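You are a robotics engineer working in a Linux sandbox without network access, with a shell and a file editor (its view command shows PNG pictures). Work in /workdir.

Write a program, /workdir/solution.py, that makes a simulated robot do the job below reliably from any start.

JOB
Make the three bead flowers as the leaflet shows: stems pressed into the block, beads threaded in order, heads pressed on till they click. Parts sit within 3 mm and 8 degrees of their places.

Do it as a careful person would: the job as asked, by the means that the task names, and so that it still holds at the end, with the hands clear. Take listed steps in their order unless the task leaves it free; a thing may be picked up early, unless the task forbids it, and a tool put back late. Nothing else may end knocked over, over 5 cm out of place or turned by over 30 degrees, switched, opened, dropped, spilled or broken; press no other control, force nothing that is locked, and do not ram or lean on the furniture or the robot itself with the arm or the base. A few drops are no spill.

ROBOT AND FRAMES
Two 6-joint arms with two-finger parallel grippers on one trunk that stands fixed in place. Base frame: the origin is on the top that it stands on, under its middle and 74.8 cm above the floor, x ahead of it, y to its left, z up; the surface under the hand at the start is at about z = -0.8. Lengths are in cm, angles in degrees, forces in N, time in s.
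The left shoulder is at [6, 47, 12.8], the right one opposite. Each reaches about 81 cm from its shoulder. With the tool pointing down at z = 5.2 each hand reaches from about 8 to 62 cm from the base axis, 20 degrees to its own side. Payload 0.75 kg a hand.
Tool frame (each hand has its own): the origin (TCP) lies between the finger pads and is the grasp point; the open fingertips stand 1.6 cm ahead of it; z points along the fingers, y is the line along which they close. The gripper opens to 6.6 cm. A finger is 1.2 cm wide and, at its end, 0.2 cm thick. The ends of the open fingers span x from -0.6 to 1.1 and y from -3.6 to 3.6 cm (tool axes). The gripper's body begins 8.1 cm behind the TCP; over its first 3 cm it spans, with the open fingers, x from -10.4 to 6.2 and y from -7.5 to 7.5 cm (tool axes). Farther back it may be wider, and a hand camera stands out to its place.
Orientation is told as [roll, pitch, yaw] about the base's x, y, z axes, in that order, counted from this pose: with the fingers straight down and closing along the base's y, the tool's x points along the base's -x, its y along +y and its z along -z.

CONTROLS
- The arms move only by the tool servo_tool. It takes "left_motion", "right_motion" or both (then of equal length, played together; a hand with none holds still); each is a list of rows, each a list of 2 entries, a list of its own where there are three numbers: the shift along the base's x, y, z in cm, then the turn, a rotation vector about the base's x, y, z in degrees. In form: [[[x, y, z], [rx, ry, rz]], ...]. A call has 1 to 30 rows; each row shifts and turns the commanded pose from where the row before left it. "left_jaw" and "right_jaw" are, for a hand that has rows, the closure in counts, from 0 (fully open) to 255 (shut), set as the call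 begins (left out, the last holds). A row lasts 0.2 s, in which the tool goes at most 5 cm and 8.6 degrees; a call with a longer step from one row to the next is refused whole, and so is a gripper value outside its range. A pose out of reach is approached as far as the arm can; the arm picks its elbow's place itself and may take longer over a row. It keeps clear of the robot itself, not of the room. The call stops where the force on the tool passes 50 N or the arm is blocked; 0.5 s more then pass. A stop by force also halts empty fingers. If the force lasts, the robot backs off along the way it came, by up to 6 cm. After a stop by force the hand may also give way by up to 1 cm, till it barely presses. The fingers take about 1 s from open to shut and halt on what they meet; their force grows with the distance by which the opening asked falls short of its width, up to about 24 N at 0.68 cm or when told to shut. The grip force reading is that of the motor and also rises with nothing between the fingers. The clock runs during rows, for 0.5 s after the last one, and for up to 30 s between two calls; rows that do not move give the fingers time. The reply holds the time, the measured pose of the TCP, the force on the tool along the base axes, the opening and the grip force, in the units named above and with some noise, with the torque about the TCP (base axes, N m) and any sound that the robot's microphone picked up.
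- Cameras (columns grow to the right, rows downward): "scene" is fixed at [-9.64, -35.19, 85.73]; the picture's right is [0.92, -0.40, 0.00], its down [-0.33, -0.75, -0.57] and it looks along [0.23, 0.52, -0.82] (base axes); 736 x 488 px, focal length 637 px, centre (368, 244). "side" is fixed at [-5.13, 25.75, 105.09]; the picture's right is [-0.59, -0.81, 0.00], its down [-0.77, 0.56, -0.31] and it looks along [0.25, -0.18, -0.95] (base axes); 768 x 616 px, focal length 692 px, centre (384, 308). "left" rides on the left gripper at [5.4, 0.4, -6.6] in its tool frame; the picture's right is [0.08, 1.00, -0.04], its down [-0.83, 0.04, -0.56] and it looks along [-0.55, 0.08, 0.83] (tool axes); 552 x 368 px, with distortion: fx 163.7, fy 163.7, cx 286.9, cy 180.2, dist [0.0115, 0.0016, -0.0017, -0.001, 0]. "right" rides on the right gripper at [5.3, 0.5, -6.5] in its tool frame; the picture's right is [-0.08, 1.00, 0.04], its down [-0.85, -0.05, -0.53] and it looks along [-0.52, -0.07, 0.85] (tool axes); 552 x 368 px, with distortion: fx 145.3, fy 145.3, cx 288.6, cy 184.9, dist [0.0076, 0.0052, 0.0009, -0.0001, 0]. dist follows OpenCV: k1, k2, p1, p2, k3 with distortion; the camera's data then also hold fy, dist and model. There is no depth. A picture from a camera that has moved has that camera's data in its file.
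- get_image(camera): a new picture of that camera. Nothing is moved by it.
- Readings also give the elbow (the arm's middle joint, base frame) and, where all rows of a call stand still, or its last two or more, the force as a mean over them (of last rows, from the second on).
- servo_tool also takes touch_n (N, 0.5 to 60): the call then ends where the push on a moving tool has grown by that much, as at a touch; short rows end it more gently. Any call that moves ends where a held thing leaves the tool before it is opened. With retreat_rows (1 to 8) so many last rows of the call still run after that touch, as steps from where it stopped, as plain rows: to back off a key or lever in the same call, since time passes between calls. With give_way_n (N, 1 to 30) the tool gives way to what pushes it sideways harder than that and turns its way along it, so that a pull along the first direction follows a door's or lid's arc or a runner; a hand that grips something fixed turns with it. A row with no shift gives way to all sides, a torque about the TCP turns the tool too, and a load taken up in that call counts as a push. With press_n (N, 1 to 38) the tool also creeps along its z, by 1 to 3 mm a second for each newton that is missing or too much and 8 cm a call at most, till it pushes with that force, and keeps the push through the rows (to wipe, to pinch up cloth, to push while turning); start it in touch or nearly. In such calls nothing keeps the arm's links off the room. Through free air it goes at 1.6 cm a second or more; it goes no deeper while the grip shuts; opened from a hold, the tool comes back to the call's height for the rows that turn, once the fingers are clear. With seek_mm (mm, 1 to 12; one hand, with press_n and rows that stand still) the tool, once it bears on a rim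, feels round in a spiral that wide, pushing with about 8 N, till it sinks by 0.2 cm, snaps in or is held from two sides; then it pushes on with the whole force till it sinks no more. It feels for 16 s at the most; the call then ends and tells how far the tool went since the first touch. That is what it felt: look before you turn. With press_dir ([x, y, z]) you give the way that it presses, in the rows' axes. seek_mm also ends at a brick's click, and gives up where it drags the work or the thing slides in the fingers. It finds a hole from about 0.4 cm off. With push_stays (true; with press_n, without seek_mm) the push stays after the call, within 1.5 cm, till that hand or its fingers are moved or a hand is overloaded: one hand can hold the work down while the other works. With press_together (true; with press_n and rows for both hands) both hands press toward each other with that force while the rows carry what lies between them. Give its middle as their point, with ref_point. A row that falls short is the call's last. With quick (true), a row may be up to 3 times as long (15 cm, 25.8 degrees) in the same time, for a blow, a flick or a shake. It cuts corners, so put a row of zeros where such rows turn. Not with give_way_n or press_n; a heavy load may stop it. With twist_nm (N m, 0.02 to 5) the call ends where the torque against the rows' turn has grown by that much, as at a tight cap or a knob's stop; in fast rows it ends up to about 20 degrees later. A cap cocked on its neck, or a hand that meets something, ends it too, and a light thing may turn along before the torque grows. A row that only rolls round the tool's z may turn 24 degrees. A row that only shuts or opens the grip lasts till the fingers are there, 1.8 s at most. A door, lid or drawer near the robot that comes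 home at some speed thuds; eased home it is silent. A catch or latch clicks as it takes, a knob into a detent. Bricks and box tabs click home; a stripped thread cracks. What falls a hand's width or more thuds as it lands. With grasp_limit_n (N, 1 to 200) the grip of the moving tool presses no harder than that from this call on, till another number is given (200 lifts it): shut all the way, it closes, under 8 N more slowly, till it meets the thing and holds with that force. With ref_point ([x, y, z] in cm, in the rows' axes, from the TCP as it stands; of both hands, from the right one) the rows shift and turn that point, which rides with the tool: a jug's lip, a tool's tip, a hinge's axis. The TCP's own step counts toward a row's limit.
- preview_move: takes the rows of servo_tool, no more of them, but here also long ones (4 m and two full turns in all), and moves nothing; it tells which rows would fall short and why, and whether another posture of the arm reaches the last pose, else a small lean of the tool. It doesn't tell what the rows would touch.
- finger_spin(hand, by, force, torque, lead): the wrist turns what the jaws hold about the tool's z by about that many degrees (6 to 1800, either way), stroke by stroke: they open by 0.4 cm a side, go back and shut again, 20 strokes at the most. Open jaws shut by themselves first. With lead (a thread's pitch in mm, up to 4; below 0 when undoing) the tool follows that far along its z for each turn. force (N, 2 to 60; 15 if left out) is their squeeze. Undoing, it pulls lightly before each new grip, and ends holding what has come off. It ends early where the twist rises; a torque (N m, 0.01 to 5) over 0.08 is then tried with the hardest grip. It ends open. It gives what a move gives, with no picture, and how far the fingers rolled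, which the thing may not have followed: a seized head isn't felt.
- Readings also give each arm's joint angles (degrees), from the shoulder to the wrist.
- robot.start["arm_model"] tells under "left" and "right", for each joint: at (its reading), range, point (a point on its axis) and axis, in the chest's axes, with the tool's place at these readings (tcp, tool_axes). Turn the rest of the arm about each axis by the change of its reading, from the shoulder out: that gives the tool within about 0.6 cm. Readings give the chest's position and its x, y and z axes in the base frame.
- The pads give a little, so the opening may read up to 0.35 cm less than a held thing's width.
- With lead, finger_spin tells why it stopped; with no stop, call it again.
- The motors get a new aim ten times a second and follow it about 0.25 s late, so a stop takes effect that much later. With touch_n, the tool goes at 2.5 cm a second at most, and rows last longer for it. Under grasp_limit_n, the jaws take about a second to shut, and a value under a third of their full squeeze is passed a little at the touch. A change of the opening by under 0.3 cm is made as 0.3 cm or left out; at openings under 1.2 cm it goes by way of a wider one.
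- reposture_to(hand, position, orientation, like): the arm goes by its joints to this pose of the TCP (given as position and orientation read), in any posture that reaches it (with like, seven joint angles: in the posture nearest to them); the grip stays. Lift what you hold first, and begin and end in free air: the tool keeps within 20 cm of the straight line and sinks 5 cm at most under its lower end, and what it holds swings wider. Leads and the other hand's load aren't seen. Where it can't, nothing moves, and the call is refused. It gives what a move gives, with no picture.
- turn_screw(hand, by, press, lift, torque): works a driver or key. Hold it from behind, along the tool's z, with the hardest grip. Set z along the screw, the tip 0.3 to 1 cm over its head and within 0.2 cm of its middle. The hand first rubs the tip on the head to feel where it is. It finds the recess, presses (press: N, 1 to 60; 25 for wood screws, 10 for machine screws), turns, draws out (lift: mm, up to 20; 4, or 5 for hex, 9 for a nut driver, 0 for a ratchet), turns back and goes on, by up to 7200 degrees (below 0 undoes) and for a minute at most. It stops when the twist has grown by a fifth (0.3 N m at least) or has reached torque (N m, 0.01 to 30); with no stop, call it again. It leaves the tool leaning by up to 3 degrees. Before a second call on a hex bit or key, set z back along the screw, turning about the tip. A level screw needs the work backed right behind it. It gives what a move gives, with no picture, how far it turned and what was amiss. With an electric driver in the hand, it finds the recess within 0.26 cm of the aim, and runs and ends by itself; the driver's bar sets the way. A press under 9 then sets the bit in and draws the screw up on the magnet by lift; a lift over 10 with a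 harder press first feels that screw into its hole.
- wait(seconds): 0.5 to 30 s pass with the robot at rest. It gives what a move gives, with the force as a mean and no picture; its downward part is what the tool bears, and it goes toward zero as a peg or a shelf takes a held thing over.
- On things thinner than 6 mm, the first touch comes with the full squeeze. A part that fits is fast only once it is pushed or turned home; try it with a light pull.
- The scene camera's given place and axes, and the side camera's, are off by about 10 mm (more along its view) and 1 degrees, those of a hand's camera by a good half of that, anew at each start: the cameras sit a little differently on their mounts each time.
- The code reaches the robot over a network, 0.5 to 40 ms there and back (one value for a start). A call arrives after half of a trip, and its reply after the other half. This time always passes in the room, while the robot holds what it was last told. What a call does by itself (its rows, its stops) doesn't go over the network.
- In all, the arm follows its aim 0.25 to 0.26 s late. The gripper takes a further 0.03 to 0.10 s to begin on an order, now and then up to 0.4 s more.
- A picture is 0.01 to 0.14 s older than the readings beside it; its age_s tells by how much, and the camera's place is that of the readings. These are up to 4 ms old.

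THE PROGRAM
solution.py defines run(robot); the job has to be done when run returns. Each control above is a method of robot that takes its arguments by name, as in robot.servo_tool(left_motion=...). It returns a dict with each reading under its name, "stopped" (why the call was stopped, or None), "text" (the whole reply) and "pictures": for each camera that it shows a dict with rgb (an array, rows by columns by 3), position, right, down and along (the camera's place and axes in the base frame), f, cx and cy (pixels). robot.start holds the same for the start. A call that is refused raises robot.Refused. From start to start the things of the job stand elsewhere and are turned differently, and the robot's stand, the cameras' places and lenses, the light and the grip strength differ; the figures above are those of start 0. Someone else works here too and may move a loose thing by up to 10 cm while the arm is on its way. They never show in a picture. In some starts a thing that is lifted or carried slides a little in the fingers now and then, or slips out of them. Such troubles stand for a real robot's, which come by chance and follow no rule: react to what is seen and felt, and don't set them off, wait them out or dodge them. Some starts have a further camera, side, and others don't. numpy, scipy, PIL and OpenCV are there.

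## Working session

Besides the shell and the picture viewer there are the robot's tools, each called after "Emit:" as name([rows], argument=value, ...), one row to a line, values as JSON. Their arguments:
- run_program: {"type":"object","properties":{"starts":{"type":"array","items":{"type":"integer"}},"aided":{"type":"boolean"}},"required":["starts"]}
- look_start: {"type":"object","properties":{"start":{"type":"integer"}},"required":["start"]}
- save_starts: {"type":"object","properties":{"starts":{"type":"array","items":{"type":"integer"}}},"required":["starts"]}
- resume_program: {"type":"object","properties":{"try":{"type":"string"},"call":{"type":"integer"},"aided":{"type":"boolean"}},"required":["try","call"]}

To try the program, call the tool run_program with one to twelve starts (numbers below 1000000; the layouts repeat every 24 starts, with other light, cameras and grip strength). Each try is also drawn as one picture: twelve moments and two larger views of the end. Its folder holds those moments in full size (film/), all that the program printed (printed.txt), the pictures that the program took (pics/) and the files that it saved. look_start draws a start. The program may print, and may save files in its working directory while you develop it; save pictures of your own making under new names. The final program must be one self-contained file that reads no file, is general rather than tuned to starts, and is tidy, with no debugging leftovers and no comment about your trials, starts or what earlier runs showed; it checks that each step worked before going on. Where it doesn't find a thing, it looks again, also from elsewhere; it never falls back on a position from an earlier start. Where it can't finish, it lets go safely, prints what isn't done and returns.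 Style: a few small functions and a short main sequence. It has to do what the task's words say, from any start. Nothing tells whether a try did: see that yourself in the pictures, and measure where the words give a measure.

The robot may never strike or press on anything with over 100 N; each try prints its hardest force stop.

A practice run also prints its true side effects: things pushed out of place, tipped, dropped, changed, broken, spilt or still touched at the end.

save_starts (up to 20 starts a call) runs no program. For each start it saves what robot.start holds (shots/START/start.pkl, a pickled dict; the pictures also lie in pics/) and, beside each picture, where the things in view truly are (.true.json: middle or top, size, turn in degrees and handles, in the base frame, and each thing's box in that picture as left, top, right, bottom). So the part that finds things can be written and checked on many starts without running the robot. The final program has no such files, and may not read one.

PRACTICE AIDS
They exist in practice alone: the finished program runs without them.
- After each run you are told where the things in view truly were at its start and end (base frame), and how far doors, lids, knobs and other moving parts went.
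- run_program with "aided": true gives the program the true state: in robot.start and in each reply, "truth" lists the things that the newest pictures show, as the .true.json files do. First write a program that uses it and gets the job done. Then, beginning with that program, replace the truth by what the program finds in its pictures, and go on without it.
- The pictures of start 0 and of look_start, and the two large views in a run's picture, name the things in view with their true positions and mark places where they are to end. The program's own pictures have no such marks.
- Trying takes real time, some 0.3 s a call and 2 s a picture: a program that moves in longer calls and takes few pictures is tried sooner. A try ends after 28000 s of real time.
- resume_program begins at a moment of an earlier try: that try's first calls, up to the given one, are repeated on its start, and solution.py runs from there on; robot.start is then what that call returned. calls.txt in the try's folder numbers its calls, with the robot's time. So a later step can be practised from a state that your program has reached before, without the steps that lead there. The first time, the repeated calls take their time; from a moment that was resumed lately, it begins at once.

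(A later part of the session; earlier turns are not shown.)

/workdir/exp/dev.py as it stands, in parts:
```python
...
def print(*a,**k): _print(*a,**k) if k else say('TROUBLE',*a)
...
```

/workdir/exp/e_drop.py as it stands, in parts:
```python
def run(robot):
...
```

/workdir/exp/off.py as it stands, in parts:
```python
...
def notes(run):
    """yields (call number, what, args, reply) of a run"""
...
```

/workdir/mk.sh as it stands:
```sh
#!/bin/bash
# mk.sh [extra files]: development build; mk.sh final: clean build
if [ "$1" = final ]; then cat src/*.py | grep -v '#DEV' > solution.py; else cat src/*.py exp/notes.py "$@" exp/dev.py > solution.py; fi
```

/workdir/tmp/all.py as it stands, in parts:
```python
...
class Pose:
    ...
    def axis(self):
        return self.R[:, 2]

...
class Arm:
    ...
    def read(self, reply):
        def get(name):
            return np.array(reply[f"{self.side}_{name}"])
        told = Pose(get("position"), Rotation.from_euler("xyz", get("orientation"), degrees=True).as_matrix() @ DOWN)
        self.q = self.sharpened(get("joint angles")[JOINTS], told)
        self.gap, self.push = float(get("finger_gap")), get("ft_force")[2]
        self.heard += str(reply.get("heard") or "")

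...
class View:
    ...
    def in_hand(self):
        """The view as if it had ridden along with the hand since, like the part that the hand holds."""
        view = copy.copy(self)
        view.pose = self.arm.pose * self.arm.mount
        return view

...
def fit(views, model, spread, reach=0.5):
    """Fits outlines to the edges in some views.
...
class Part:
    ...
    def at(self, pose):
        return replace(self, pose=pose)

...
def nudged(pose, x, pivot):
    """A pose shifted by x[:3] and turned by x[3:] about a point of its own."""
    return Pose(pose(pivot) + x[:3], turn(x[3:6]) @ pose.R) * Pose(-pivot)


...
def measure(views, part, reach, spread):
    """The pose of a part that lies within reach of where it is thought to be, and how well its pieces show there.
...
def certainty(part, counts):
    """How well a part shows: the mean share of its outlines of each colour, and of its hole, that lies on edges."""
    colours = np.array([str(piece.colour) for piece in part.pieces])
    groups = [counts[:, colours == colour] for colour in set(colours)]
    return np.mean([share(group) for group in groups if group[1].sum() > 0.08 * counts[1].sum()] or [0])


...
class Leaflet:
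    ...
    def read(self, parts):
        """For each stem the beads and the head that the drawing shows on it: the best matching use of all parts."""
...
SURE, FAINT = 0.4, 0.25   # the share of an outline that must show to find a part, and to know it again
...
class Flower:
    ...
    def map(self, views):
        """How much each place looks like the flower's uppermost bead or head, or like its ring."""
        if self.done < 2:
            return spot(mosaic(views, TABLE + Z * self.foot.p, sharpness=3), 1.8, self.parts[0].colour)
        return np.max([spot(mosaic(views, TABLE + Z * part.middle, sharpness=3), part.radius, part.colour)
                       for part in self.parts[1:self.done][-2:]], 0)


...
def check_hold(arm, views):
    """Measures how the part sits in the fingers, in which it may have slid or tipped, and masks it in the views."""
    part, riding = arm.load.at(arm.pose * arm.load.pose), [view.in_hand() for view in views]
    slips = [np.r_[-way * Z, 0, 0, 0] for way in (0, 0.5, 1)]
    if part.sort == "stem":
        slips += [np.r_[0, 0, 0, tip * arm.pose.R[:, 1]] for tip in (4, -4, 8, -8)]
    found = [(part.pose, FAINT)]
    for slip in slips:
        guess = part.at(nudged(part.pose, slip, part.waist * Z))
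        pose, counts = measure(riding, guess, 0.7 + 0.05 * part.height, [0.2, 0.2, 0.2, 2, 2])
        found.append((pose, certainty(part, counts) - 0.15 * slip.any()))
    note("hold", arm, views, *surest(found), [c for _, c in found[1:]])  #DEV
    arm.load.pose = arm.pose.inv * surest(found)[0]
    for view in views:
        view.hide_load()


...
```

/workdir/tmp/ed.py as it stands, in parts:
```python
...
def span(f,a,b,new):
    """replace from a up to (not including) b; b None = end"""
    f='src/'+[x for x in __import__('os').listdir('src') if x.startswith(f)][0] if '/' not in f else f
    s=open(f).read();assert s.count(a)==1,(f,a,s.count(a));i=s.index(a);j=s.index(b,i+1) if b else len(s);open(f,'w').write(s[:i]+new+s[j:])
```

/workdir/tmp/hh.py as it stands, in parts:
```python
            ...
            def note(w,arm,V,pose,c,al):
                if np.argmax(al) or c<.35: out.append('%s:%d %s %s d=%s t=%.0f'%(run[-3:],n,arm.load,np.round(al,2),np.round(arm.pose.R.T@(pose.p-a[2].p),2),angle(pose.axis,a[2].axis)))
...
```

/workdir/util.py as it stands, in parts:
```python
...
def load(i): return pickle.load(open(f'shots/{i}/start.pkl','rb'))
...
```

```bash
cd /workdir && ./mk.sh && cat exp/notes.py exp/dev.py exp/off.py exp/e_drop.py tmp/ed.py
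```

```text
# ---- development notes
_NAMES=[None,'green bead','orange bead','pink bead','purple bead','green bead','yellow bead','orange bead','white bead','teal bead','pink bead','purple bead','green bead','yellow stem','blue head','green stem']
_KIND={'green bead':'round','pink bead':'round','white bead':'round','orange bead':'disc','purple bead':'cube','yellow bead':'barrel','teal bead':'barrel','yellow stem':'short','green stem':'long','orange stem':'medium|mid','blue head':'forget','white head':'daisy','red head':'tulip'}
def _true(part,p):
    import re
    T=[t for t in DEV['truth'] or [] if re.search(_KIND[str(part)],t['name']) and norm(np.array(t['centre'])-p)<2.5]
    return min(T,key=lambda t:norm(np.array(t['centre'])-p),default=None)
def _err(part,pose):
    c=pose(Z*part.height/2);t=_true(part,c)
    return (c-t['centre'],t['tilt']) if t else (np.full(3,np.nan),None)
_N=open('notes.pkl','wb')
def _plain(o):
    if isinstance(o,View): return ('View',o.n)
    if isinstance(o,Arm): return ('Arm',_plain({k:v for k,v in vars(o).items() if k!='robot'}))
    if isinstance(o,(Pose,Solid,Piece,Part,Flower,Scene,Leaflet,Move)): return (type(o).__name__,_plain(vars(o)))
    if isinstance(o,Builder): return ('Builder',_plain(dict(arms=o.arms,scene=o.scene,busy=o.busy and o.busy.side)))
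    if isinstance(o,dict): return {k:_plain(v) for k,v in o.items() if k not in('image','page')}
    if isinstance(o,list): return [_plain(v) for v in o]
    return o
def _back(o):
    if isinstance(o,tuple) and len(o)==2 and isinstance(o[1],dict):
        x=object.__new__(globals()[o[0]]);vars(x).update(_back(o[1]));return x
    if isinstance(o,dict): return {k:_back(v) for k,v in o.items()}
    if isinstance(o,list): return [_back(v) for v in o]
    return o
_look=look
def look(arm):
    v=_look(arm);v.n=DEV['n'];return v
def note(what,*a):
    import zlib
    _pk.dump((DEV['n'],what,zlib.compress(_pk.dumps(_plain(list(a))))),_N);_N.flush()
    tl=lambda g:round(np.degrees(np.arcsin(-g.R[2,0])))
    if what=='scene':
        S=a[0].scene;say('SCENE scale',round(S.scale,3),'table',S.table,'missing',[str(p) for p in S.parts if p.pose is None],'lying',[str(p) for p in S.parts if p.pose is not None and not p.upright],[f.done for f in S.flowers])
    if what=='move':
        _,p,m=a;say('MOVE',p,m.arm.side,'mount' if m.mounts else 'shift',m.cost,*((m.grasp.p,tl(m.grasp)) if m.grasp else ['PRESS']),'->',m.target.p,tl(m.target))
    if what in('see','sits'):
        p,V,pose,c=a;say('  ',what,len(V),'moved',pose(Z*p.waist)-p.middle,'lean',angle(pose.axis,Z),'cert',float(c),'err',*_err(p,pose))
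    if what=='grip':
        p,arm,g,held,m=a;say('   grip miss',held(Z*p.waist)-m.held(Z*p.waist),'gap',arm.gap,np.ptp(m.held(p.points)[:,1]),'push',arm.push,'err',*_err(p,arm.pose*held))
    if what=='hold':
        arm,V,pose,c,al=a;p=arm.load;pose=arm.pose.inv*pose;say('   hold',len(V),'mid',pose(Z*p.waist)-p.middle,'turn',turn_between(p.pose.R,pose.R).round(1),'cert',float(c),'err',*_err(p,arm.pose*pose),*(['ALT',np.array(al)] if np.argmax(al) else []))
    if what=='column':
        f,p,V,pose,c=a;s=f.parts[0];say('  ',what,pose(Z*p.waist)-p.middle,'lean',turn_between(p.pose.R,pose.R)[:2].round(1),'share',share(c),(c[0]/(c[1]+1)).round(1),'err',*(_err(s,pose*Pose(Z*f.seat(0))) if f.done else ()))
    if what=='over':
        f,arm,e,off,V=a;p=arm.load;t=_true(p,(arm.pose*p.pose)(Z*p.height/2));s=f.parts[0];ts=f.done and _true(s,s.pose(Z*s.height/2))
        F=np.array([np.cross(e.R[:,1],Z),e.R[:,1],Z])
        V[0].hide(V[0].tool(p.pose(p.points)));c=f.column().at(f.foot);ft,_=measure(V,c,.4,[.3,.3,.001,.01,.01])
        say('   OVER',off,'col',(F@(ft.p-f.foot.p))[:2],'miss',F@(arm.pose(p.pose.p)-e(p.pose.p)),'true',F@(np.array(t['centre'])-ts['centre']-Z*(p.height+s.height)/2) if t and ts else None)
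    if what in('in','put'):
        f,arm,e=a;p=arm.load;say('  ',what,arm.pose(p.pose.p)-e(p.pose.p),'push',arm.push,'gap',arm.gap,'err',*_err(p,arm.pose*p.pose),*[(t['centre'],t['yaw'],t['tilt']) for t in DEV['truth'] or [] if 'block' in t['name']])


# ---- development logging
import pickle as _pk, time as _tm, traceback as _tb
np.set_printoptions(precision=2,suppress=True,linewidth=190)
_OUT=open('out.txt','w'); LOG=[]; DEV={'n':0,'t':0,'truth':None}
def say(*a): print('[%d %.0fs]'%(DEV['n'],DEV['t']),*[('%.2f'%x if isinstance(x,float) else x) for x in a],file=_OUT,flush=True)
_print=print
def print(*a,**k): _print(*a,**k) if k else say('TROUBLE',*a)
class Logged:
    def __init__(s,robot):
        s._r=robot; s.start=robot.start; s.Refused=robot.Refused; s._f=open('log.pkl','wb'); s._keep('start',{},robot.start)
    def _keep(s,name,k,r):
        r=dict(r); r['pictures']={c:dict(p,rgb=cv2.imencode('.png',p['rgb'])[1]) for c,p in r['pictures'].items()}
        _pk.dump((name,k,r),s._f); s._f.flush(); DEV['t']=r.get('time',DEV['t']); DEV['truth']=r.get('truth',DEV['truth']); DEV['last']=r
    def __getattr__(s,name):
        def call(**k):
            r=getattr(s._r,name)(**k); DEV['n']+=1; s._keep(name,k,r)
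            odd={a:b for a,b in r.items() if b and not a.startswith(('left_','right_','chest','left joints','right joints')) and a not in('text','time','pictures','truth','taken')}
            odd=[f'{a}: {b}' for a,b in odd.items() if a!='stops so far']+[l for l in r.get('text','').split('\n') if l and ':' not in l and l!='taken']
            if odd: say('   !!',odd)
            return r
        return call
_run=run
def run(robot):
    t=_tm.time()
    try: _run(Logged(robot))
    except Exception as e: say("CRASH",_tb.format_exc()[-500:] if not isinstance(e,Failed) else e)
    finally: say('real time',_tm.time()-t,'cpu',_tm.process_time())
import sys,time,re;sys.path.insert(0,'.')
from util import *
import os
def say(*a): print(*[('%.2f'%x if isinstance(x,float) else x) for x in a])
open('tmp/all.py','w').write(''.join(open(f).read() for f in sorted(glob.glob('src/*.py'))))
exec(compile(open('tmp/all.py').read(),'tmp/all.py','exec'))
def tourviews(run,n=21):
    L=readlog(run)
    class Rb: start=L[0][2]
    A={s:Arm(Rb,s) for s in('left','right')};V=[]
    for name,k,r in L[1:]:
        if name=='get_image':
            V.append(View(r['pictures'][k['camera']],A[k['camera']]))
            if len(V)==n: break
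        else:
            for a in A.values(): a.read(r)
    return list(A.values()),V,truth(int(run.split('start')[1])%24)
def caltour(run,n=21):
    f='tmp/cal_%s.pkl'%run.split('/')[-1]
    A,V,T=tourviews(run,n)
    if not os.path.exists(f):
        M=Matches(V);calibrate(A,M);pickle.dump(([(a.offsets,a.mount.p,a.mount.R,a.balance) for a in A],M.points()),open(f,'wb'))
    c,P=pickle.load(open(f,'rb'))
    for a,(o,p,R,b) in zip(A,c): a.offsets,a.mount,a.balance=o,Pose(p,R),b
    for v in V: v.follow_arm()
    return A,V,T,P
def facing(v,c,half=3.5,size=350,items=(),grid=False,up=Z):
    """virtual crop looking straight at c"""
    c=np.array(c,float);d=unit(c-v.pose.p);r=unit(np.cross(d,up+.01*X));u=np.cross(r,d);t=np.linspace(-half,half,size)
    im=cv2.remap(v.rgb[...,::-1].copy(),v.project(c+t[None,:,None]*r-t[:,None,None]*u).astype(np.float32),None,cv2.INTER_CUBIC);k=(size-1)/2/half
    if grid:
        for a,b in lattice(*[np.arange(-int(half),half)]*2): cv2.circle(im,(int((a+half)*k+.5),int((b+half)*k+.5)),2 if a==b==0 else 1,(255,0,0),-1)
    for i,pts,px,_ in trace(v,items):
        pose=items[i][0]
        for p,ok in zip(pose(pts)-v.pose.p,v.shows(px)):
            p=p*norm(c-v.pose.p)/(p@d);cv2.circle(im,(int((p@r+half)*k*8),int((half-p@u)*k*8)),7,(0,0,255) if ok else (255,0,0),-1,16,3)
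    return im
def plot(S,V,h=1.5):
    im=mosaic(V,TABLE+Z*(S.table+h)).astype(np.uint8);im=np.ascontiguousarray(im[...,::-1])
    def poly(pts,c): cv2.polylines(im,[cv2.convexHull(np.round((pts-TABLE[0,0])[:,1::-1]/CELL).astype(np.int32))],True,c)
    for s in S.stands+S.leaflet.sheets+S.walls: poly(s.points,(0,0,255))
    for s in S.clutter: poly(s.pose.p[None]+.1*circle(4),(0,0,0))
    for p in S.parts:
        if p.pose is not None: poly(p.middle+1.4*(p.pose(p.points)-p.middle),(255,0,0))
    return im[::-1,::-1]
NAMES=[None,'green bead','orange bead','pink bead','purple bead','green bead','yellow bead','orange bead','white bead','teal bead','pink bead','purple bead','green bead','yellow stem','blue head','green stem']
def check(S,T):
    E=[min([p.pose(Z*p.height/2)-t['centre'] for p in S.parts if str(p)==n and p.pose is not None] or [np.ones(3)*99],key=norm) for n,t in list(zip(NAMES,T))[1:]];m=np.median(E,0)
    return 'shift',m,'table %.2f scale %.3f'%(S.table-T[0]['foot_top_z'][0],S.scale*22/T[0]['size'][0]),[(n,e-m) for n,e in zip(NAMES[1:],E) if norm(e-m)>.55],'missing',[str(p) for p in S.parts if p.pose is None]
import zlib
def notes(run):
    """yields (call number, what, args, reply) of a run"""
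    if '/' not in run: run=sorted(glob.glob(f'runs/{run}*'))[0]
    L=[]
    with open(run+'/log.pkl','rb') as f:
        while True:
            try: L.append(pickle.load(f))
            except Exception: break
    A={}
    def back(o):
        if isinstance(o,tuple) and len(o)==2 and o[0]=='View':
            n,k,r=L[o[1]];a=A[k['camera']];a.read(next(x[2] for x in L[o[1]::-1] if 'left_position' in x[2]))
            p=r['pictures'][k['camera']];v=View(dict(p,rgb=cv2.imdecode(p['rgb'],1)),a);v.n=o[1];return v
        if isinstance(o,tuple) and len(o)==2 and isinstance(o[1],dict):
            x=object.__new__(globals()[o[0]]);vars(x).update(back(o[1]));return x
        if isinstance(o,dict): return {k:back(v) for k,v in o.items()}
        if isinstance(o,list): return [back(v) for v in o]
        return o
    with open(run+'/notes.pkl','rb') as f:
        while True:
            try: n,what,z=pickle.load(f)
            except Exception: break
            get=lambda z=z:back(pickle.loads(zlib.decompress(z)))
            if what=='scene': A.update({a.side:a for a in get()[0].arms})
            yield n,what,get,L
def shown(v,p,c=None,half=3.5,size=300): return facing(v,p.middle if c is None else c,half,size,[(p.pose,x) for x in p.pieces])
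def tours(run,only=None):
    """yields (n, builder after the survey, views) of the later tours"""
    last=None
    for n,w,get,L in notes(run):
        if w=='scene' and last and (only is None or n in only):
            B=get()[0];A={a.side:a for a in B.arms};V=[]
            for i in range(last+1,n+1):
                nm,k,r=L[i]
                if nm=='get_image':
                    p=r['pictures'][k['camera']];V.append(View(dict(p,rgb=cv2.imdecode(p['rgb'],1)),A[k['camera']]))
                elif 'left_position' in r: [a.read(r) for a in A.values()]
            yield n,B,V
        last=n or 1


def run(robot):
    import re
    B=Builder(robot);B.get_bearings();S=B.scene;rng=np.random.default_rng(int(abs(S.block.p[0])*1000))
    for batch in (rng.permutation(18).reshape(2,9)):
        lost=[]
        for part in [S.parts[i] for i in batch]:
            try:
                if part.pose is None: continue
                pl=Planner(S,B.arms,part);m=pl.holds(part)[0]
                if m.cost>20: continue
                B.part=part;B.use(m.arm);arm=m.arm;take(arm,pl.room,part,m)
                a=arm.pose;end=flat(pl.flower.foot.p)+Z*max(a.p[2],17);end=a.p+(end-a.p)*min(1,25/norm(end-a.p));t=rng.uniform(0,.5)
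                arm.line(a+t*(end-a.p));p=arm.pose.p;gap=arm.gap+1;arm.load=None;lost.append(part)
                arm.line(a+(t+.4)*(end-a.p),4,gap);say('DROP',part,p)
            except (Failed,robot.Refused) as e:
                say('skip',part,e);B.busy.load=None;back_off(B.busy)
        note('mark')
        V=B.tour(3);robot.get_image(camera='scene');T=DEV['truth']
        try: S.survey(V)
        except Failed as e: say(e)
        note('scene',B)
        for t in T[1:]:
            part=next(p for p in S.parts if re.search(_KIND[str(p)],t['name']))
            if not 15<t['tilt']<(165 if part.sort=='bead' else 181): continue
            c=np.array(t['centre'])+(S.block.p-Z*1.6-T[0]['centre']);part=part.resting(c-Z,0,0)
            try:
                room=Room(S,B.arms)
                m=cheapest(Move(room.cost(arm,g,2,4)+(tilt/18)**2,arm,grasp=g) for arm in B.arms for yaw in range(0,360,45) for tilt in (-30,0,30) for g in [tool_pose(c+6*Z,yaw,tilt)])
                if m.cost>30: say('far',t);continue
                B.use(m.arm);arm=m.arm;travel(arm,room,m.grasp,4);V=glance(arm,room,m.grasp,c)
                over=m.grasp+flat(c-m.grasp(arm.mount.p))
                for way in circle(5):
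                    g=over+9*way
                    if room.allows(arm,[arm.tool(arm.goal),g,m.grasp]): arm.line(g);V.append(look(arm))
                arm.line(m.grasp);note('fallen',part,V,t);say('FALLEN',len(V),t['name'],t['centre'],t['tilt'],t['yaw'])
            except (Failed,robot.Refused) as e: say('skip',e);back_off(B.busy)
    B.use(None)
def sub(f,a,b,n=1):
    f='src/'+[x for x in __import__('os').listdir('src') if x.startswith(f)][0] if '/' not in f else f
    s=open(f).read();assert s.count(a)==n,(f,a[:60],s.count(a));open(f,'w').write(s.replace(a,b))
def span(f,a,b,new):
    """replace from a up to (not including) b; b None = end"""
    f='src/'+[x for x in __import__('os').listdir('src') if x.startswith(f)][0] if '/' not in f else f
    s=open(f).read();assert s.count(a)==1,(f,a,s.count(a));i=s.index(a);j=s.index(b,i+1) if b else len(s);open(f,'w').write(s[:i]+new+s[j:])
```

```bash
cd /workdir && for d in runs/032*; do echo == $d; grep -E 'DROP|FALLEN|Trouble|Stopped|Error' $d/out.txt | cut -c1-200; tail -3 $d/printed.txt | cut -c1-200; done
```

```text
== runs/032_start73
[63 87s] DROP orange bead [51.69 52.71  6.9 ]
[79 104s] DROP green bead [27.51 12.38 10.97]
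[95 121s] DROP blue head [26.14 29.92 10.91]
[141 174s] DROP white bead [45.44 12.65  7.28]
[157 190s] DROP green bead [24.38 14.26 11.9 ]
[246 328s] FALLEN 7 round bead [2.1, 9.6, 0.6] 133 72.00
[259 344s] FALLEN 5 cube bead [47.7, -5.5, 0.4] 90 0.00
[272 360s] FALLEN 5 round bead [7.4, 7.0, 0.6] 76 -44.00
[290 378s] FALLEN 8 short stem [38.2, 36.7, 2.7] 93 152.00
[308 396s] FALLEN 8 forget-me-not head [22.1, 20.8, 0.9] 180 64.00
[324 411s] FALLEN 7 long stem [42.1, 31.5, 2.5] 94 58.00
[340 427s] DROP red head [53.59 38.34  8.96]
[357 447s] DROP green bead [28.39 -6.72  8.16]
[374 466s] DROP teal bead [28.03 23.09  8.1 ]
[391 486s] DROP yellow bead [30.48 -7.91 10.56]
[408 506s] DROP pink bead [23.97 47.03  8.82]
[424 522s] DROP white head [43.13 23.79  9.66]
[441 542s] DROP purple bead [43.11 -2.5   9.49]
== runs/032_start76
[99 130s] DROP yellow stem [30.85 39.25 14.91]
[116 147s] DROP green bead [33.27 44.54  9.78]
[132 164s] DROP orange stem [37.57 36.27 17.42]
[148 180s] DROP pink bead [36.71 10.66 11.48]
[184 222s] DROP purple bead [37.54 31.74  9.57]
[201 241s] DROP white bead [51.21 41.1   8.83]
[260 336s] FALLEN 7 round bead [42.6, 27.1, 0.8] 76 148.00
[276 351s] FALLEN 7 round bead [21.2, 3.4, 0.8] 76 -105.00
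[290 364s] FALLEN 6 cube bead [34.1, 42.6, 0.6] 90 -164.00
[302 376s] FALLEN 5 round bead [29.2, 0.8, 0.8] 133 -106.00
[314 386s] FALLEN 5 round bead [47.1, 2.4, 0.8] 133 -34.00
[332 404s] FALLEN 8 short stem [30.3, 34.4, 0.0] 90 -6.00
[348 420s] DROP orange bead [34.09  3.76  8.79]
[365 440s] DROP green bead [38.01 -8.    8.4 ]
[382 459s] DROP green stem [44.67 43.2  18.52]
[399 477s] DROP yellow bead [25.46 -4.98  9.72]
[416 497s] DROP teal bead [25.21 25.06 11.34]
[433 517s] DROP blue head [26.54 -6.08 10.64]
[450 537s] DROP purple bead [39.25 28.61 10.77]
[466 554s] DROP orange bead [23.98 39.6   9.9 ]
[482 569s] DROP red head [44.08 21.92  7.88]
[543 668s] FALLEN 7 round bead [42.6, 27.1, 0.8] 76 148.00
[559 683s] FALLEN 7 round bead [21.4, 3.2, 0.8] 98 -154.00
[577 700s] FALLEN 8 cube bead [34.1, 42.6, 0.6] 90 -164.00
[589 712s] FALLEN 5 round bead [29.2, 0.8, 0.8] 133 -106.00
[606 732s] FALLEN 7 barrel bead [20.7, 1.4, 0.6] 83 -96.00
[619 748s] FALLEN 5 round bead [47.1, 2.4, 0.8] 133 -34.00
[637 765s] FALLEN 8 cube bead [34.2, 26.1, 1.0] 90 -9.00
[655 781s] FALLEN 8 short stem [30.3, 34.4, 0.0] 90 -6.00
[674 800s] FALLEN 8 forget-me-not head [28.9, -9.3, 1.3] 49 -20.00
[693 819s] FALLEN 8 long stem [38.1, 38.7, 0.0] 90 -52.00
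== runs/032_start81
[63 86s] DROP purple bead [ 8.52 11.12  7.14]
[80 105s] DROP pink bead [47.42 45.27  8.56]
[96 121s] DROP yellow bead [37.2  33.13  9.93]
[112 138s] DROP green stem [30.11 50.48 19.22]
[128 153s] DROP blue head [25.85 41.44 10.84]
[164 194s] DROP white bead [37.37 17.73  8.78]
[180 209s] DROP orange bead [26.34 15.53 10.66]
[196 225s] DROP orange stem [26.16 51.97 18.  ]
[257 324s] FALLEN 7 barrel bead [35.8, 46.3, 0.2] 83 -176.00
[275 341s] FALLEN 8 round bead [39.1, 17.6, 0.4] 104 -152.00
[287 351s] FALLEN 5 round bead [47.3, 39.5, 0.4] 104 -10.00
[305 368s] FALLEN 8 round bead [22.2, 8.2, 0.5] 47 153.00
[322 384s] FALLEN 7 long stem [33.1, 44.4, -0.4] 90 -20.00
[338 401s] DROP purple bead [35.16  2.8   6.52]
[354 416s] DROP teal bead [46.23 12.57  7.23]
[370 431s] DROP red head [29.04 26.19 10.61]
[386 447s] DROP green bead [20.04 10.05  9.87]
[402 462s] DROP orange bead [24.33 37.66  9.6 ]
[418 478s] DROP pink bead [47.03 52.31  7.29]
[450 510s] DROP green bead [28.67 10.85  8.65]
[513 610s] FALLEN 8 round bead [30.3, 21.9, 0.5] 47 26.00
[529 625s] FALLEN 7 barrel bead [35.9, 46.3, 0.2] 83 -179.00
[547 642s] FALLEN 8 round bead [39.1, 17.6, 0.4] 104 -152.00
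[559 652s] FALLEN 5 round bead [47.3, 39.5, 0.4] 104 -10.00
[571 663s] FALLEN 5 cube bead [34.5, 1.5, 0.3] 90 -168.00
[586 681s] FALLEN 6 round bead [28.4, -1.7, 0.4] 104 75.00
[603 699s] FALLEN 7 long stem [33.9, 44.3, -0.4] 90 161.00
== runs/032_start86
[63 83s] DROP green bead [19.7  48.44  8.  ]
[79 99s] DROP green stem [38.29 31.73 18.43]
[95 114s] DROP orange stem [34.97 37.59 17.2 ]
[111 128s] DROP yellow bead [21.36 25.47  8.05]
[128 146s] DROP green bead [49.   44.55  8.88]
[145 165s] DROP teal bead [ 47.68 -11.51   9.01]
[162 184s] DROP purple bead [41.23  6.24  8.01]
[178 199s] DROP red head [30.72 25.99 10.21]
[194 216s] DROP orange bead [39.35 17.53  8.45]
[252 312s] DROP white bead [19.7  -5.17 10.41]
[269 331s] DROP orange bead [37.35 16.9  11.21]
[286 350s] DROP pink bead [10.54 -7.06  7.19]
[303 370s] DROP green bead [45.88 38.11 10.08]
[319 385s] DROP yellow stem [30.72 33.2  14.97]
[335 401s] DROP pink bead [46.09 35.68  9.64]
[351 416s] DROP white head [36.98 16.95 12.01]
[367 432s] DROP blue head [37.5  15.17 11.85]
== runs/032_start88
[63 81s] DROP orange stem [28.63 55.7  17.34]
[79 98s] DROP green bead [30.3  11.85  9.56]
[95 113s] DROP orange bead [41.14 24.78  7.49]
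[123 145s] DROP green bead [26.13 22.04 10.72]
[139 160s] DROP green bead [39.67  9.34  6.12]
[155 176s] DROP pink bead [16.12 23.8   8.51]
[171 192s] DROP teal bead [28.39 19.18 11.74]
[187 208s] DROP blue head [27.78 43.79 11.97]
[274 336s] DROP white head [43.77 45.18 10.03]
[290 352s] DROP pink bead [38.31 36.2  11.15]
[307 368s] DROP yellow stem [25.7  50.7  14.77]
[323 382s] DROP red head [24.45 37.88  8.17]
[339 397s] DROP orange bead [40.19 27.19  7.72]
[355 412s] DROP green stem [33.85 46.01 18.67]
[412 506s] FALLEN 5 round bead [48.7, 10.5, 0.3] 133 -179.00
[430 523s] FALLEN 8 round bead [14.5, 28.5, 0.3] 104 42.00
[445 540s] FALLEN 6 barrel bead [18.6, 1.0, 0.1] 83 -120.00
[464 561s] FALLEN 8 barrel bead [22.1, 13.0, 0.1] 97 163.00
[476 571s] FALLEN 5 cube bead [19.9, -3.0, 0.2] 90 138.00
[492 586s] FALLEN 7 round bead [11.4, 17.7, 0.3] 104 -13.00
[507 600s] FALLEN 6 short stem [30.3, 52.5, -0.5] 90 92.00
[526 617s] FALLEN 8 forget-me-not head [30.6, 45.7, 1.5] 90 -94.00
[545 634s] FALLEN 8 long stem [31.4, 42.1, 1.8] 71 170.00
== runs/032_start91
[64 87s] DROP yellow bead [52.99 42.8   7.15]
[82 105s] DROP green bead [36.38 22.77  9.69]
[98 120s] DROP yellow stem [35.38 28.95 15.13]
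[133 157s] DROP white bead [ 34.46 -15.21   7.98]
[150 178s] DROP red head [25.43  9.26 10.01]
[166 193s] DROP orange bead [45.29 12.36  6.22]
[182 209s] DROP orange bead [28.93 38.57  9.28]
[256 318s] FALLEN 5 round bead [48.4, 21.8, 0.3] 133 -155.00
[270 330s] FALLEN 6 barrel bead [45.0, 16.9, 0.0] 83 129.00
[284 342s] FALLEN 6 cube bead [31.0, 1.5, 0.1] 90 -162.00
[300 357s] FALLEN 7 short stem [41.8, 25.0, -0.6] 90 -3.00
[316 374s] DROP pink bead [23.86 11.52 11.01]
[332 390s] DROP orange stem [39.55 30.52 17.44]
[367 430s] DROP blue head [44.68  5.1   7.43]
[383 446s] DROP purple bead [29.41  2.49  6.72]
[400 466s] DROP white head [32.52 -3.74  8.26]
[417 487s] DROP pink bead [59.58 26.3   7.21]
[434 504s] DROP teal bead [35.   18.28  9.67]
```

```bash
cd /workdir && ls runs/032_start76 runs/032_start76/film; for s in 73 86 91; do tail -4 runs/032_start$s/out.txt | cut -c1-400; done; cat tmp/t.py tmp/v.py tmp/b2.py tmp/hh.py tmp/h.py tmp/s.py; cat util.py
```

```text
runs/032_start76:
calls.txt
film
film.png
log.pkl
notes.pkl
out.txt
pics
printed.txt
solution.py

runs/032_start76/film:
00_0s.png
01_38s.png
02_86s.png
03_109s.png
04_151s.png
05_209s.png
06_289s.png
07_396s.png
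08_542s.png
09_621s.png
10_727s.png
11_821s.png
[486 597s]    yellow bead False [ 20.66 -20.63  -0.08] 0.32 0.47
[486 597s]    teal bead False [25.33 27.13  0.59] 0.72 1.08
[486 597s] SCENE scale 0.99 table -0.24 missing ['yellow stem', 'blue head', 'green stem', 'orange stem'] lying ['yellow bead', 'red head', 'teal bead', 'purple bead'] [0, 0, 0]
[487 629s] real time 703.95 cpu 111.46
[409 482s]    teal bead True [ 47.77 -11.59  -0.19] 0.84 1.55
[409 482s]    white bead True [16.74 -3.33 -0.44] 0.85 0.82
[409 482s] SCENE scale 0.98 table -0.21 missing ['yellow stem', 'blue head', 'green stem', 'orange stem', 'white head'] lying ['red head'] [0, 0, 0]
[410 514s] real time 617.75 cpu 131.00
[488 566s]    pink bead False [56.02 26.45  0.29] 0.53 1.19
[488 566s]    teal bead False [33.98 16.77  0.66] 0.70 1.05
[488 566s] SCENE scale 1.08 table -0.86 missing ['yellow stem', 'orange stem'] lying ['red head', 'teal bead', 'pink bead'] [0, 0, 0]
[489 597s] real time 672.59 cpu 82.68
"""t.py RUN n...: redo later surveys"""
exec(open('exp/off.py').read())
if sys.argv[-1]!='v': say=lambda *a:a[0]=='   block' and print('%.2f'%a[1],end=' ')
for n,B,V in tours(sys.argv[1],[int(a) for a in sys.argv[2:] if a!='v'] or None):
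    S=B.scene;t=time.time()
    try: S.survey(V)
    except Failed as e: print(n,e);continue
    print(n,'%.0fs'%(time.time()-t),S.block.p.round(1),round(heading(S.block.R[:,0]),1),'missing',[str(p) for p in S.loose if p.pose is None],[(str(p),p.middle.round(1).tolist(),round(heading(p.pose.axis)),round(angle(p.pose.axis,Z))) for p in S.loose if p.pose and (p.upright==(p.colour=='red') or p.pose.p[2]>S.table+2)],flush=True)
"""v.py RUN n:what[:half] ... : overlay crops of notes"""
exec(open('exp/off.py').read())
ims=[];want=[a.split(':') for a in sys.argv[2:]]
for n,w,get,L in notes(sys.argv[1]):
    for x in want:
        if int(x[0])==n and x[1]==w:
            a=get();h=float(x[2]) if len(x)>2 else 3.5;c=None
            if w in('see','sits'): p,V=a[0].at(a[2]),a[1]
            if w=='hold': p,V=a[0].load.at(a[2]),a[1];[setattr(v,'pose',a[0].pose*a[0].mount) for v in V]
            if w=='column': p,V=a[1].at(a[3]),a[2];c=p.pose(Z*p.waist/2)
            if w in('over','blocked'):
                f,arm,V=a[0],a[1],a[-1];p=arm.load.at(arm.pose*arm.load.pose);col=f.column().at(f.foot)
                ims.append(facing(V[0],p.pose.p,h,240,[(col.pose,q) for q in col.pieces[-1:]]+[(p.pose,q) for q in p.pieces]));continue
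            ims+=[shown(v,p,c,h,240) for v in (V[-1:] if len(x)>3 else V)]
mont(ims,'tmp/a.png',6)
exec(open('exp/off.py').read())
o=pickle.load(open('tmp/pk.pkl','rb'));ims=[]
B=[r for r in o if r[2]!='stem' and not r[5]]
print('stems',np.sort([-r[7][-1][2] for r in o if r[2]=='stem' and not r[5]])[-6:].round(2));print('others',np.sort([-r[7][-1][2] for r in B]).round(2))
for r in B:
    if r[7][-1][2]<-.3:
        print(r[0],r[1],r[3],' '.join('(%.2f %.2f %.2f %.0f)'%tuple(t) for t in r[7][1:]))
        for n,w,get,L in notes(r[0]):
            if w=='blocked' and n>r[1]:
                a=get();f,arm,V=a[0],a[1],a[-1];p=arm.load.at(arm.pose*arm.load.pose);c=f.column().at(f.foot)
                im=facing(V[0],p.middle,2.0,230,[(c.pose,c.pieces[-1])]+[(p.pose,q) for q in p.pieces]);im=np.clip(255*(im/255.)**.6,0,255).astype(np.uint8)
                cv2.putText(im,'%s:%d %.2f'%(r[0][-3:],r[1],r[7][-1][2]),(2,12),0,.45,(0,0,0),1);ims.append(im);break
mont(ims,'tmp/a.png',6)
"""in-hand regression: which holds take another start"""
exec(open('exp/off.py').read())
from multiprocessing import Pool
def one(run):
    global note
    out=[]
    for n,w,get,L in notes(run):
        if w=='hold':
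            a=get();arm,V=a[:2]
            for v in V: v.arm=arm
            def note(w,arm,V,pose,c,al):
                if np.argmax(al) or c<.35: out.append('%s:%d %s %s d=%s t=%.0f'%(run[-3:],n,arm.load,np.round(al,2),np.round(arm.pose.R.T@(pose.p-a[2].p),2),angle(pose.axis,a[2].axis)))
            check_hold(arm,V)
    return out
with Pool(2) as P:
    for o in P.map(one,sorted(sum([glob.glob('runs/'+a+'*') for a in sys.argv[1:]],[])),1): [print(l) for l in o[:4]]
"""close-up regression"""
exec(open('exp/off.py').read())
from multiprocessing import Pool
import collections
note=lambda *a:None
def one(run):
    out=[];rng=np.random.default_rng(0);arm=None
    for n,w,get,L in notes(run):
        tag=run[-2:]+':%d'%n
        if w=='scene' and n>400 and run[-2:] in('84','85','87') and run[5:8]=='029': break
        if w=='see':
            p,V,pose,c=get();q,c=locate(V,p,1.4,1.2);out.append(('see',c,tag,str(p)))
            q2,c2=locate(V,p.at(q+rng.choice([-.6,.6],3)*[1,1,1.5]),1.4,1.2);out.append(('-conv',-norm(q2(Z*p.waist)-q(Z*p.waist)),tag,str(p)))
        if w=='sits':
            p,V,pose,c=get();out.append(('sits%d'%len(V),locate(V,replace(p,pieces=[x for x in p.pieces if x.colour]),.6,.4)[1],tag,str(p)))
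        if w=='hold': arm=get()[0];nh=n
        if w=='column':
            f,p,V,pose,c=get()
            if arm and nh==n:
                for v in V: v.hide(v.tool(arm.load.pose(arm.load.points)))
                p=f.parts[f.done];p=replace(p,pose=pose*Pose(Z*f.seat(f.done)),pieces=[x for x in p.pieces if x.colour])
                out.append(('-not3',-locate(V,p,.6,.4)[1],tag,str(p)));out.append(('-not1',-max(locate([v],p,.6,.4)[1] for v in V[1:]),tag,str(p)))
    return out
R=collections.defaultdict(list)
with Pool(2) as P:
    for o in P.map(one,sorted(sum([glob.glob('runs/'+a+'*') for a in sys.argv[1:]],[])),1):
        for k,*x in o: R[k].append(x)
for k,v in R.items():
    v.sort();print(k,len(v),'med %.2f'%v[len(v)//2][0],' '.join('%.2f(%s %s)'%(a,t,s[:3]+s.split()[1][0]) for a,t,s in v[:8]))
exec(open('exp/off.py').read())
from multiprocessing import Pool
if sys.argv[-1]!='v': say=lambda *a:None
def one(run):
    A,V,T,P=caltour(run);t=time.time()
    try: S=Scene(V,P)
    except Failed as e: return print(run,e)
    c=check(S,T);bad=[(n,e.round(1).tolist()) for n,e in c[3] if norm(e)>1]
    ly=[str(p) for p in S.parts if p.pose and p.upright==(p.colour=='red')]
    print(run[-3:],*([bad,c[5],ly] if bad or c[5] or ly else []),end=' | ',flush=True);pickle.dump(S,open('tmp/scene_%s.pkl'%run[5:],'wb'))
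with Pool(2) as P: P.map(one,sorted(sum([glob.glob('runs/'+a+'*') for a in sys.argv[1:] if a!='v'],[])),1)
import json,pickle,glob,cv2,numpy as np
from mont import mont
def load(i): return pickle.load(open(f'shots/{i}/start.pkl','rb'))
def truth(i): return json.load(open(f'shots/{i}/pics/000_scene.true.json'))['things']
def proj(p,X):
    d=np.asarray(X,float)-p['position']; z=d@p['along']
    return np.stack([p['cx']+p['f']*(d@p['right'])/z,p['cy']+p['f']*(d@p['down'])/z],-1)
def top(p,z,res=0.2,x=(-15,80),y=(-35,85)):
    xs=np.arange(x[1],x[0],-res); ys=np.arange(y[1],y[0],-res)
    X=np.stack(list(np.meshgrid(xs,ys,indexing='ij'))+[np.full((len(xs),len(ys)),z)],-1)
    uv=proj(p,X).astype(np.float32)
    return cv2.remap(p['rgb'][...,::-1].copy(),uv[...,0],uv[...,1],cv2.INTER_LINEAR)
def readlog(run):
    if not '/' in str(run): run=sorted(glob.glob(f'runs/{run}*'))[0]
    out=[]
    with open(run+'/log.pkl','rb') as f:
        while True:
            try: n,k,r=pickle.load(f)
            except Exception: break
            for p in r['pictures'].values(): p['rgb']=cv2.imdecode(p['rgb'],1)
            out.append((n,k,r))
    return out
np.set_printoptions(precision=2,suppress=True,linewidth=190)
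```

```bash
cd /workdir && python -c "
import cv2,glob,numpy as np
ims=[cv2.imread(sorted(glob.glob(f'runs/032_start{s}/film/*.png'))[-1]) for s in (76,88,86,91)]
print([i.shape for i in ims])
ims=[cv2.resize(i,(736,488)) for i in ims]
cv2.imwrite('tmp/a.png',np.vstack([np.hstack(ims[:2]),np.hstack(ims[2:])]))"
```

```text
[(400, 640, 3), (400, 640, 3), (400, 640, 3), (400, 640, 3)]
```

View /workdir/tmp/a.png

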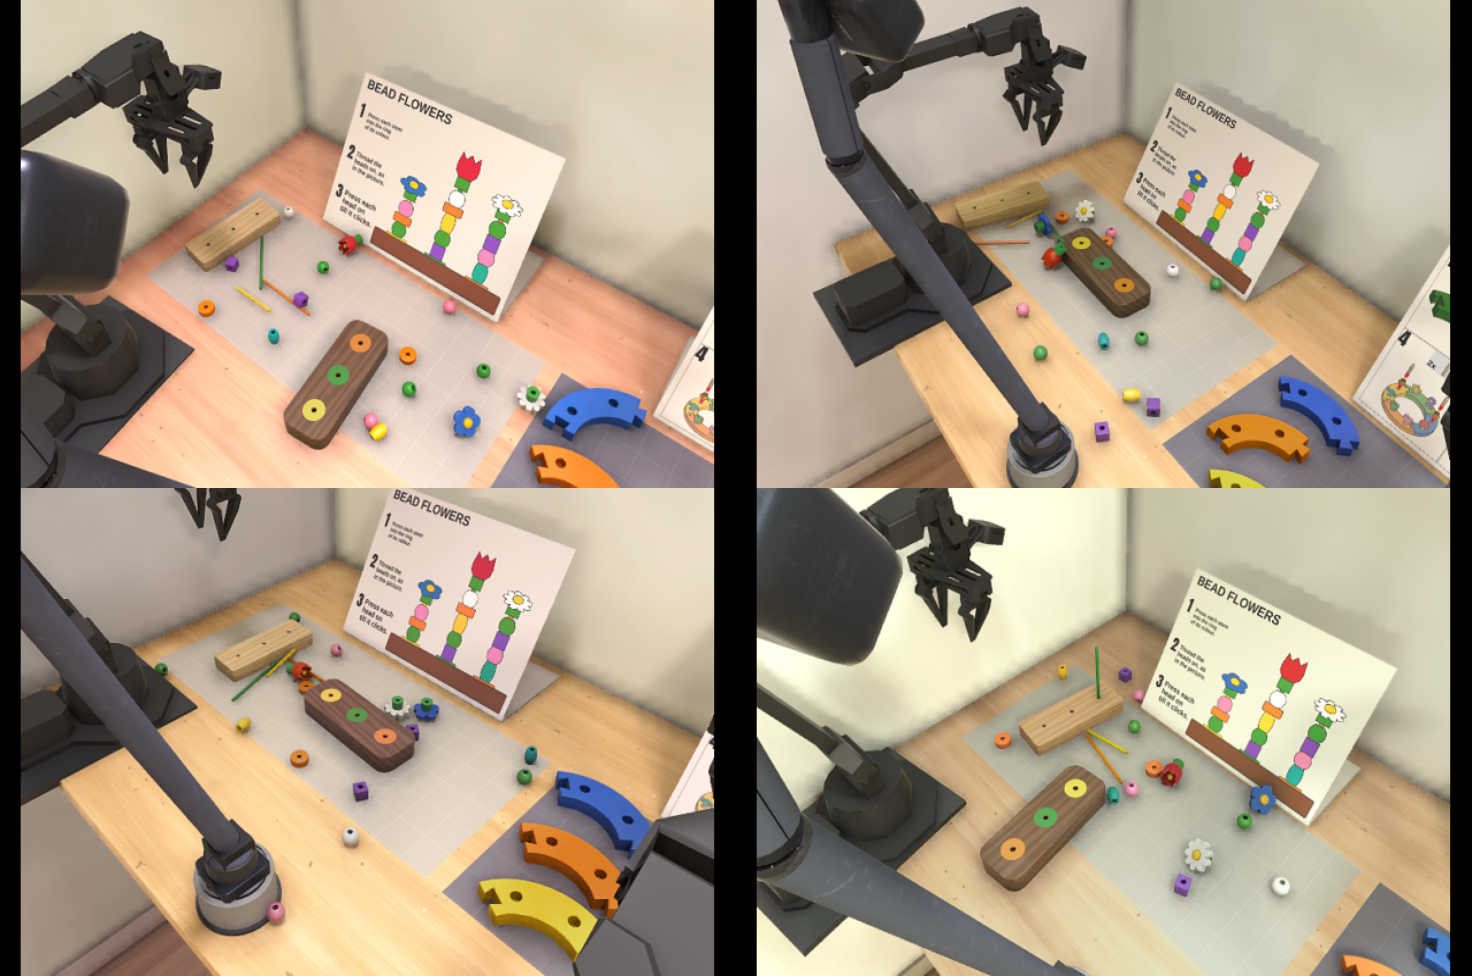

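```bash
cd /workdir && export OMP_NUM_THREADS=1 OPENBLAS_NUM_THREADS=1 && cat > tmp/ask.py <<'E'
"""in-hand sideways tilt of round beads / barrels"""
exec(open('exp/off.py').read())
from multiprocessing import Pool
def one(run):
    out=[]
    for n,w,get,L in notes(run):
        if w=='blocked' and out and n-out[-1][1]<22: out[-1][-1]=n
        if w=='hold':
            a=get();arm,V=a[:2]
            if arm.load.sort!='bead' or arm.load.colour in('purple','orange'): continue
            for v in V: v.arm=arm
            part, riding = arm.load.at(arm.pose * arm.load.pose), [view.in_hand() for view in V]
            ah=np.cross(arm.pose.R[:,1],Z);r=[]
            for tip in (0,14,-14):
                g=part.at(nudged(part.pose,np.r_[0,0,0,tip*ah],part.waist*Z))
                pose,counts=measure(riding,g,0.8,[.2,.2,.2,2,2]);r.append((certainty(part,counts),np.degrees(pose.axis@arm.pose.R[:,1])))
            F=np.stack([ah,arm.pose.R[:,1],Z],1)
            def model(x): return list(itertools.product([nudged(part.pose,np.r_[x[:3],F@x[3:]],part.waist*Z)],part.pieces))
            x,counts=fit(riding,model,[.2,.2,.2,10,2,.01],.8)
            out.append([run[5:8]+run[-3:],n,arm.load.colour,np.array(r),certainty(part,counts),x[3],x[4],0])
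    return out
with Pool(2) as P: o=sum(P.map(one,sorted(sum([glob.glob('runs/'+a+'*') for a in sys.argv[1:]],[])),1),[])
pickle.dump(o,open('tmp/ask.pkl','wb'))
t=np.array([r[5] for r in o]);print(len(o),np.histogram(t,np.arange(-21,22,3))[0])
for r in o:
    if abs(r[5])>6 or r[3][1:,0].max()>r[3][0,0]+.03: print(r[0],r[1],r[2],r[3][:,0],r[3][:,1].round(),'wide %.2f %.0f %.0f'%tuple(r[4:7]),r[7] or '')
E
python tmp/ask.py 030 031 | head -70
```

```text
192 [ 0  1  0  0  1  4 80 87  7  3  4  4  1  0]
030t92 340 pink [0.63 0.51 0.7 ] [  1. -14.  13.] wide 0.82 -8 1 
031106 635 green [0.65 0.69 0.53] [ -1. -15.  13.] wide 0.63 5 -0 644
031106 651 green [0.57 0.7  0.53] [ -1. -15.  13.] wide 0.69 10 -0 660
031106 667 green [0.59 0.7  0.52] [ -1. -15.  13.] wide 0.71 10 -0 676
031106 683 green [0.64 0.68 0.58] [ -2. -15.  13.] wide 0.72 8 -0 692
031106 699 green [0.62 0.68 0.59] [ -2. -15.  12.] wide 0.71 8 -0 711
031106 718 green [0.62 0.71 0.57] [ -2. -15.  12.] wide 0.74 7 0 
031107 515 green [0.6  0.78 0.52] [ -1. -17.  13.] wide 0.78 17 0 526
031107 533 green [0.58 0.77 0.52] [ -1. -16.  13.] wide 0.75 15 1 541
031107 548 green [0.61 0.76 0.53] [ -1. -15.  12.] wide 0.75 14 1 557
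031107 564 green [0.61 0.76 0.56] [ -1. -15.  12.] wide 0.73 13 1 572
031107 579 green [0.6  0.76 0.56] [ -2. -15.  12.] wide 0.74 13 1 591
031107 598 green [0.56 0.75 0.55] [ -2. -13.  12.] wide 0.74 10 -2 
031107 689 green [0.54 0.66 0.53] [ -2. -15.  12.] wide 0.69 10 -0 
031118 495 pink [0.55 0.48 0.66] [  0. -14.  15.] wide 0.68 -17 0 503
```

```bash
cd /workdir && export OMP_NUM_THREADS=1 OPENBLAS_NUM_THREADS=1 && cat > tmp/e1.py <<'E'
exec(open('tmp/ed.py').read())
span('h_','    slips = [np.r_[-way','    note("hold"','''    across = arm.pose.R[:, 1]
    tip = {"stem": 4 * across, "bead": 7 * np.cross(across, Z), "head": 0 * Z}[part.sort]
    slips = [(np.zeros(6), 0)] + [(np.r_[-way * Z, 0, 0, 0], 0.15) for way in (0.5, 1)]
    slips += [(np.r_[0, 0, 0, count * tip], 0.05) for count in (1, -1, 2, -2) if tip.any()]
    found = [(part.pose, FAINT)]
    for slip, doubt in slips:
        guess = part.at(nudged(part.pose, slip, part.waist * Z))
        pose, counts = measure(riding, guess, 0.7 + 0.05 * part.height, [0.2, 0.2, 0.2, 2, 2])
        found.append((pose, certainty(part, counts) - doubt))
''')
E
python tmp/e1.py; time python tmp/hh.py 030 031 | head -80
```

```text
108:217 green stem [0.5  0.37 0.38 0.47 0.91 0.24 0.91] d=[-1.16  0.27 -0.03] t=5
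108:233 green stem [0.56 0.39 0.41 0.42 0.92 0.27 0.91] d=[-0.94  0.22 -0.02] t=4
108:249 green stem [0.54 0.39 0.41 0.5  0.92 0.27 0.91] d=[-0.94  0.22 -0.01] t=4
108:265 green stem [0.55 0.41 0.41 0.49 0.92 0.28 0.9 ] d=[-0.97  0.22 -0.01] t=4
t90:1040 yellow bead [0.65 0.51 0.53 0.56 0.67 0.37 0.38] d=[-0.01 -0.08 -0.  ] t=3
t91:613 yellow bead [0.76 0.59 0.46 0.78 0.57 0.55 0.37] d=[ 0.    0.09 -0.01] t=3
t92:340 pink bead [0.63 0.44 0.52 0.49 0.7  0.46 0.65] d=[ 0.04 -0.1  -0.05] t=5
t93:475 teal bead [0.66 0.5  0.43 0.68 0.59 0.36 0.33] d=[-0.01  0.04  0.  ] t=2
t93:517 pink bead [0.63 0.47 0.43 0.66 0.55 0.54 0.46] d=[-0.05  0.1   0.04] t=6
t93:817 white bead [0.59 0.43 0.34 0.58 0.59 0.55 0.48] d=[-0.01 -0.12  0.01] t=7
t94:488 green bead [0.73 0.56 0.45 0.76 0.57 0.49 0.49] d=[ 0.01  0.08 -0.01] t=4
t95:428 teal bead [0.65 0.51 0.48 0.7  0.51 0.53 0.28] d=[ 0.01  0.05 -0.02] t=2
100:889 red head [0.31 0.18 0.12] d=[0. 0. 0.] t=0
102:862 yellow bead [0.61 0.47 0.44 0.7  0.64 0.46 0.36] d=[ 0.01  0.11 -0.04] t=3
104:361 teal bead [0.62 0.5  0.4  0.41 0.64 0.26 0.4 ] d=[ 0.03 -0.09 -0.04] t=3
104:606 purple bead [0.68 0.54 0.52 0.6  0.69 0.4  0.43] d=[-0.   -0.07 -0.  ] t=3
104:690 yellow bead [0.67 0.54 0.41 0.69 0.64 0.39 0.39] d=[-0.    0.08 -0.03] t=3
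106:297 orange bead [0.63 0.38 0.34 0.63 0.55 0.58 0.52] d=[-0.02  0.05  0.02] t=6
106:481 purple bead [0.3  0.22 0.21 0.25 0.26 0.24 0.24] d=[0. 0. 0.] t=0
106:651 green bead [0.57 0.44 0.29 0.66 0.51 0.65 0.48] d=[-0.02  0.13  0.01] t=8
106:667 green bead [0.59 0.46 0.3  0.66 0.54 0.65 0.47] d=[-0.02  0.13  0.01] t=8
107:384 teal bead [0.67 0.55 0.34 0.61 0.72 0.32 0.32] d=[ 0.01 -0.05 -0.01] t=2
107:515 green bead [0.6  0.45 0.21 0.56 0.5  0.73 0.47] d=[ 0.03  0.28 -0.06] t=16
107:533 green bead [0.58 0.43 0.2  0.55 0.5  0.71 0.47] d=[ 0.03  0.26 -0.06] t=15
107:548 green bead [0.61 0.45 0.25 0.54 0.52 0.71 0.48] d=[ 0.03  0.26 -0.06] t=14
118:495 pink bead [0.55 0.37 0.17 0.46 0.54 0.43 0.6 ] d=[-0.02 -0.26 -0.02] t=15
118:552 yellow bead [0.68 0.55 0.54 0.51 0.72 0.4  0.38] d=[ 0.   -0.04 -0.01] t=2
119:430 orange bead [0.51 0.5  0.52 0.45 0.54 0.48 0.54] d=[ 0.34 -0.12 -0.63] t=14
t96:506 teal bead [0.67 0.6  0.42 0.68 0.73 0.38 0.31] d=[ 0.   -0.03 -0.  ] t=1
t96:785 yellow bead [0.66 0.52 0.36 0.68 0.71 0.37 0.39] d=[ 0.   -0.03 -0.01] t=1
t97:613 purple bead [0.63 0.49 0.49 0.55 0.64 0.42 0.39] d=[-0.02 -0.08  0.01] t=4
t97:722 yellow bead [0.68 0.59 0.44 0.75 0.6  0.42 0.3 ] d=[ 0.01  0.03 -0.01] t=1
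t98:579 teal bead [0.79 0.59 0.52 0.8  0.59 0.51 0.49] d=[ 0.03  0.15 -0.03] t=4
t98:1117 red head [0.35 0.3  0.48] d=[0. 0. 0.] t=0
real	1m13.186s
user	2m16.846s
sys	0m1.555s
```

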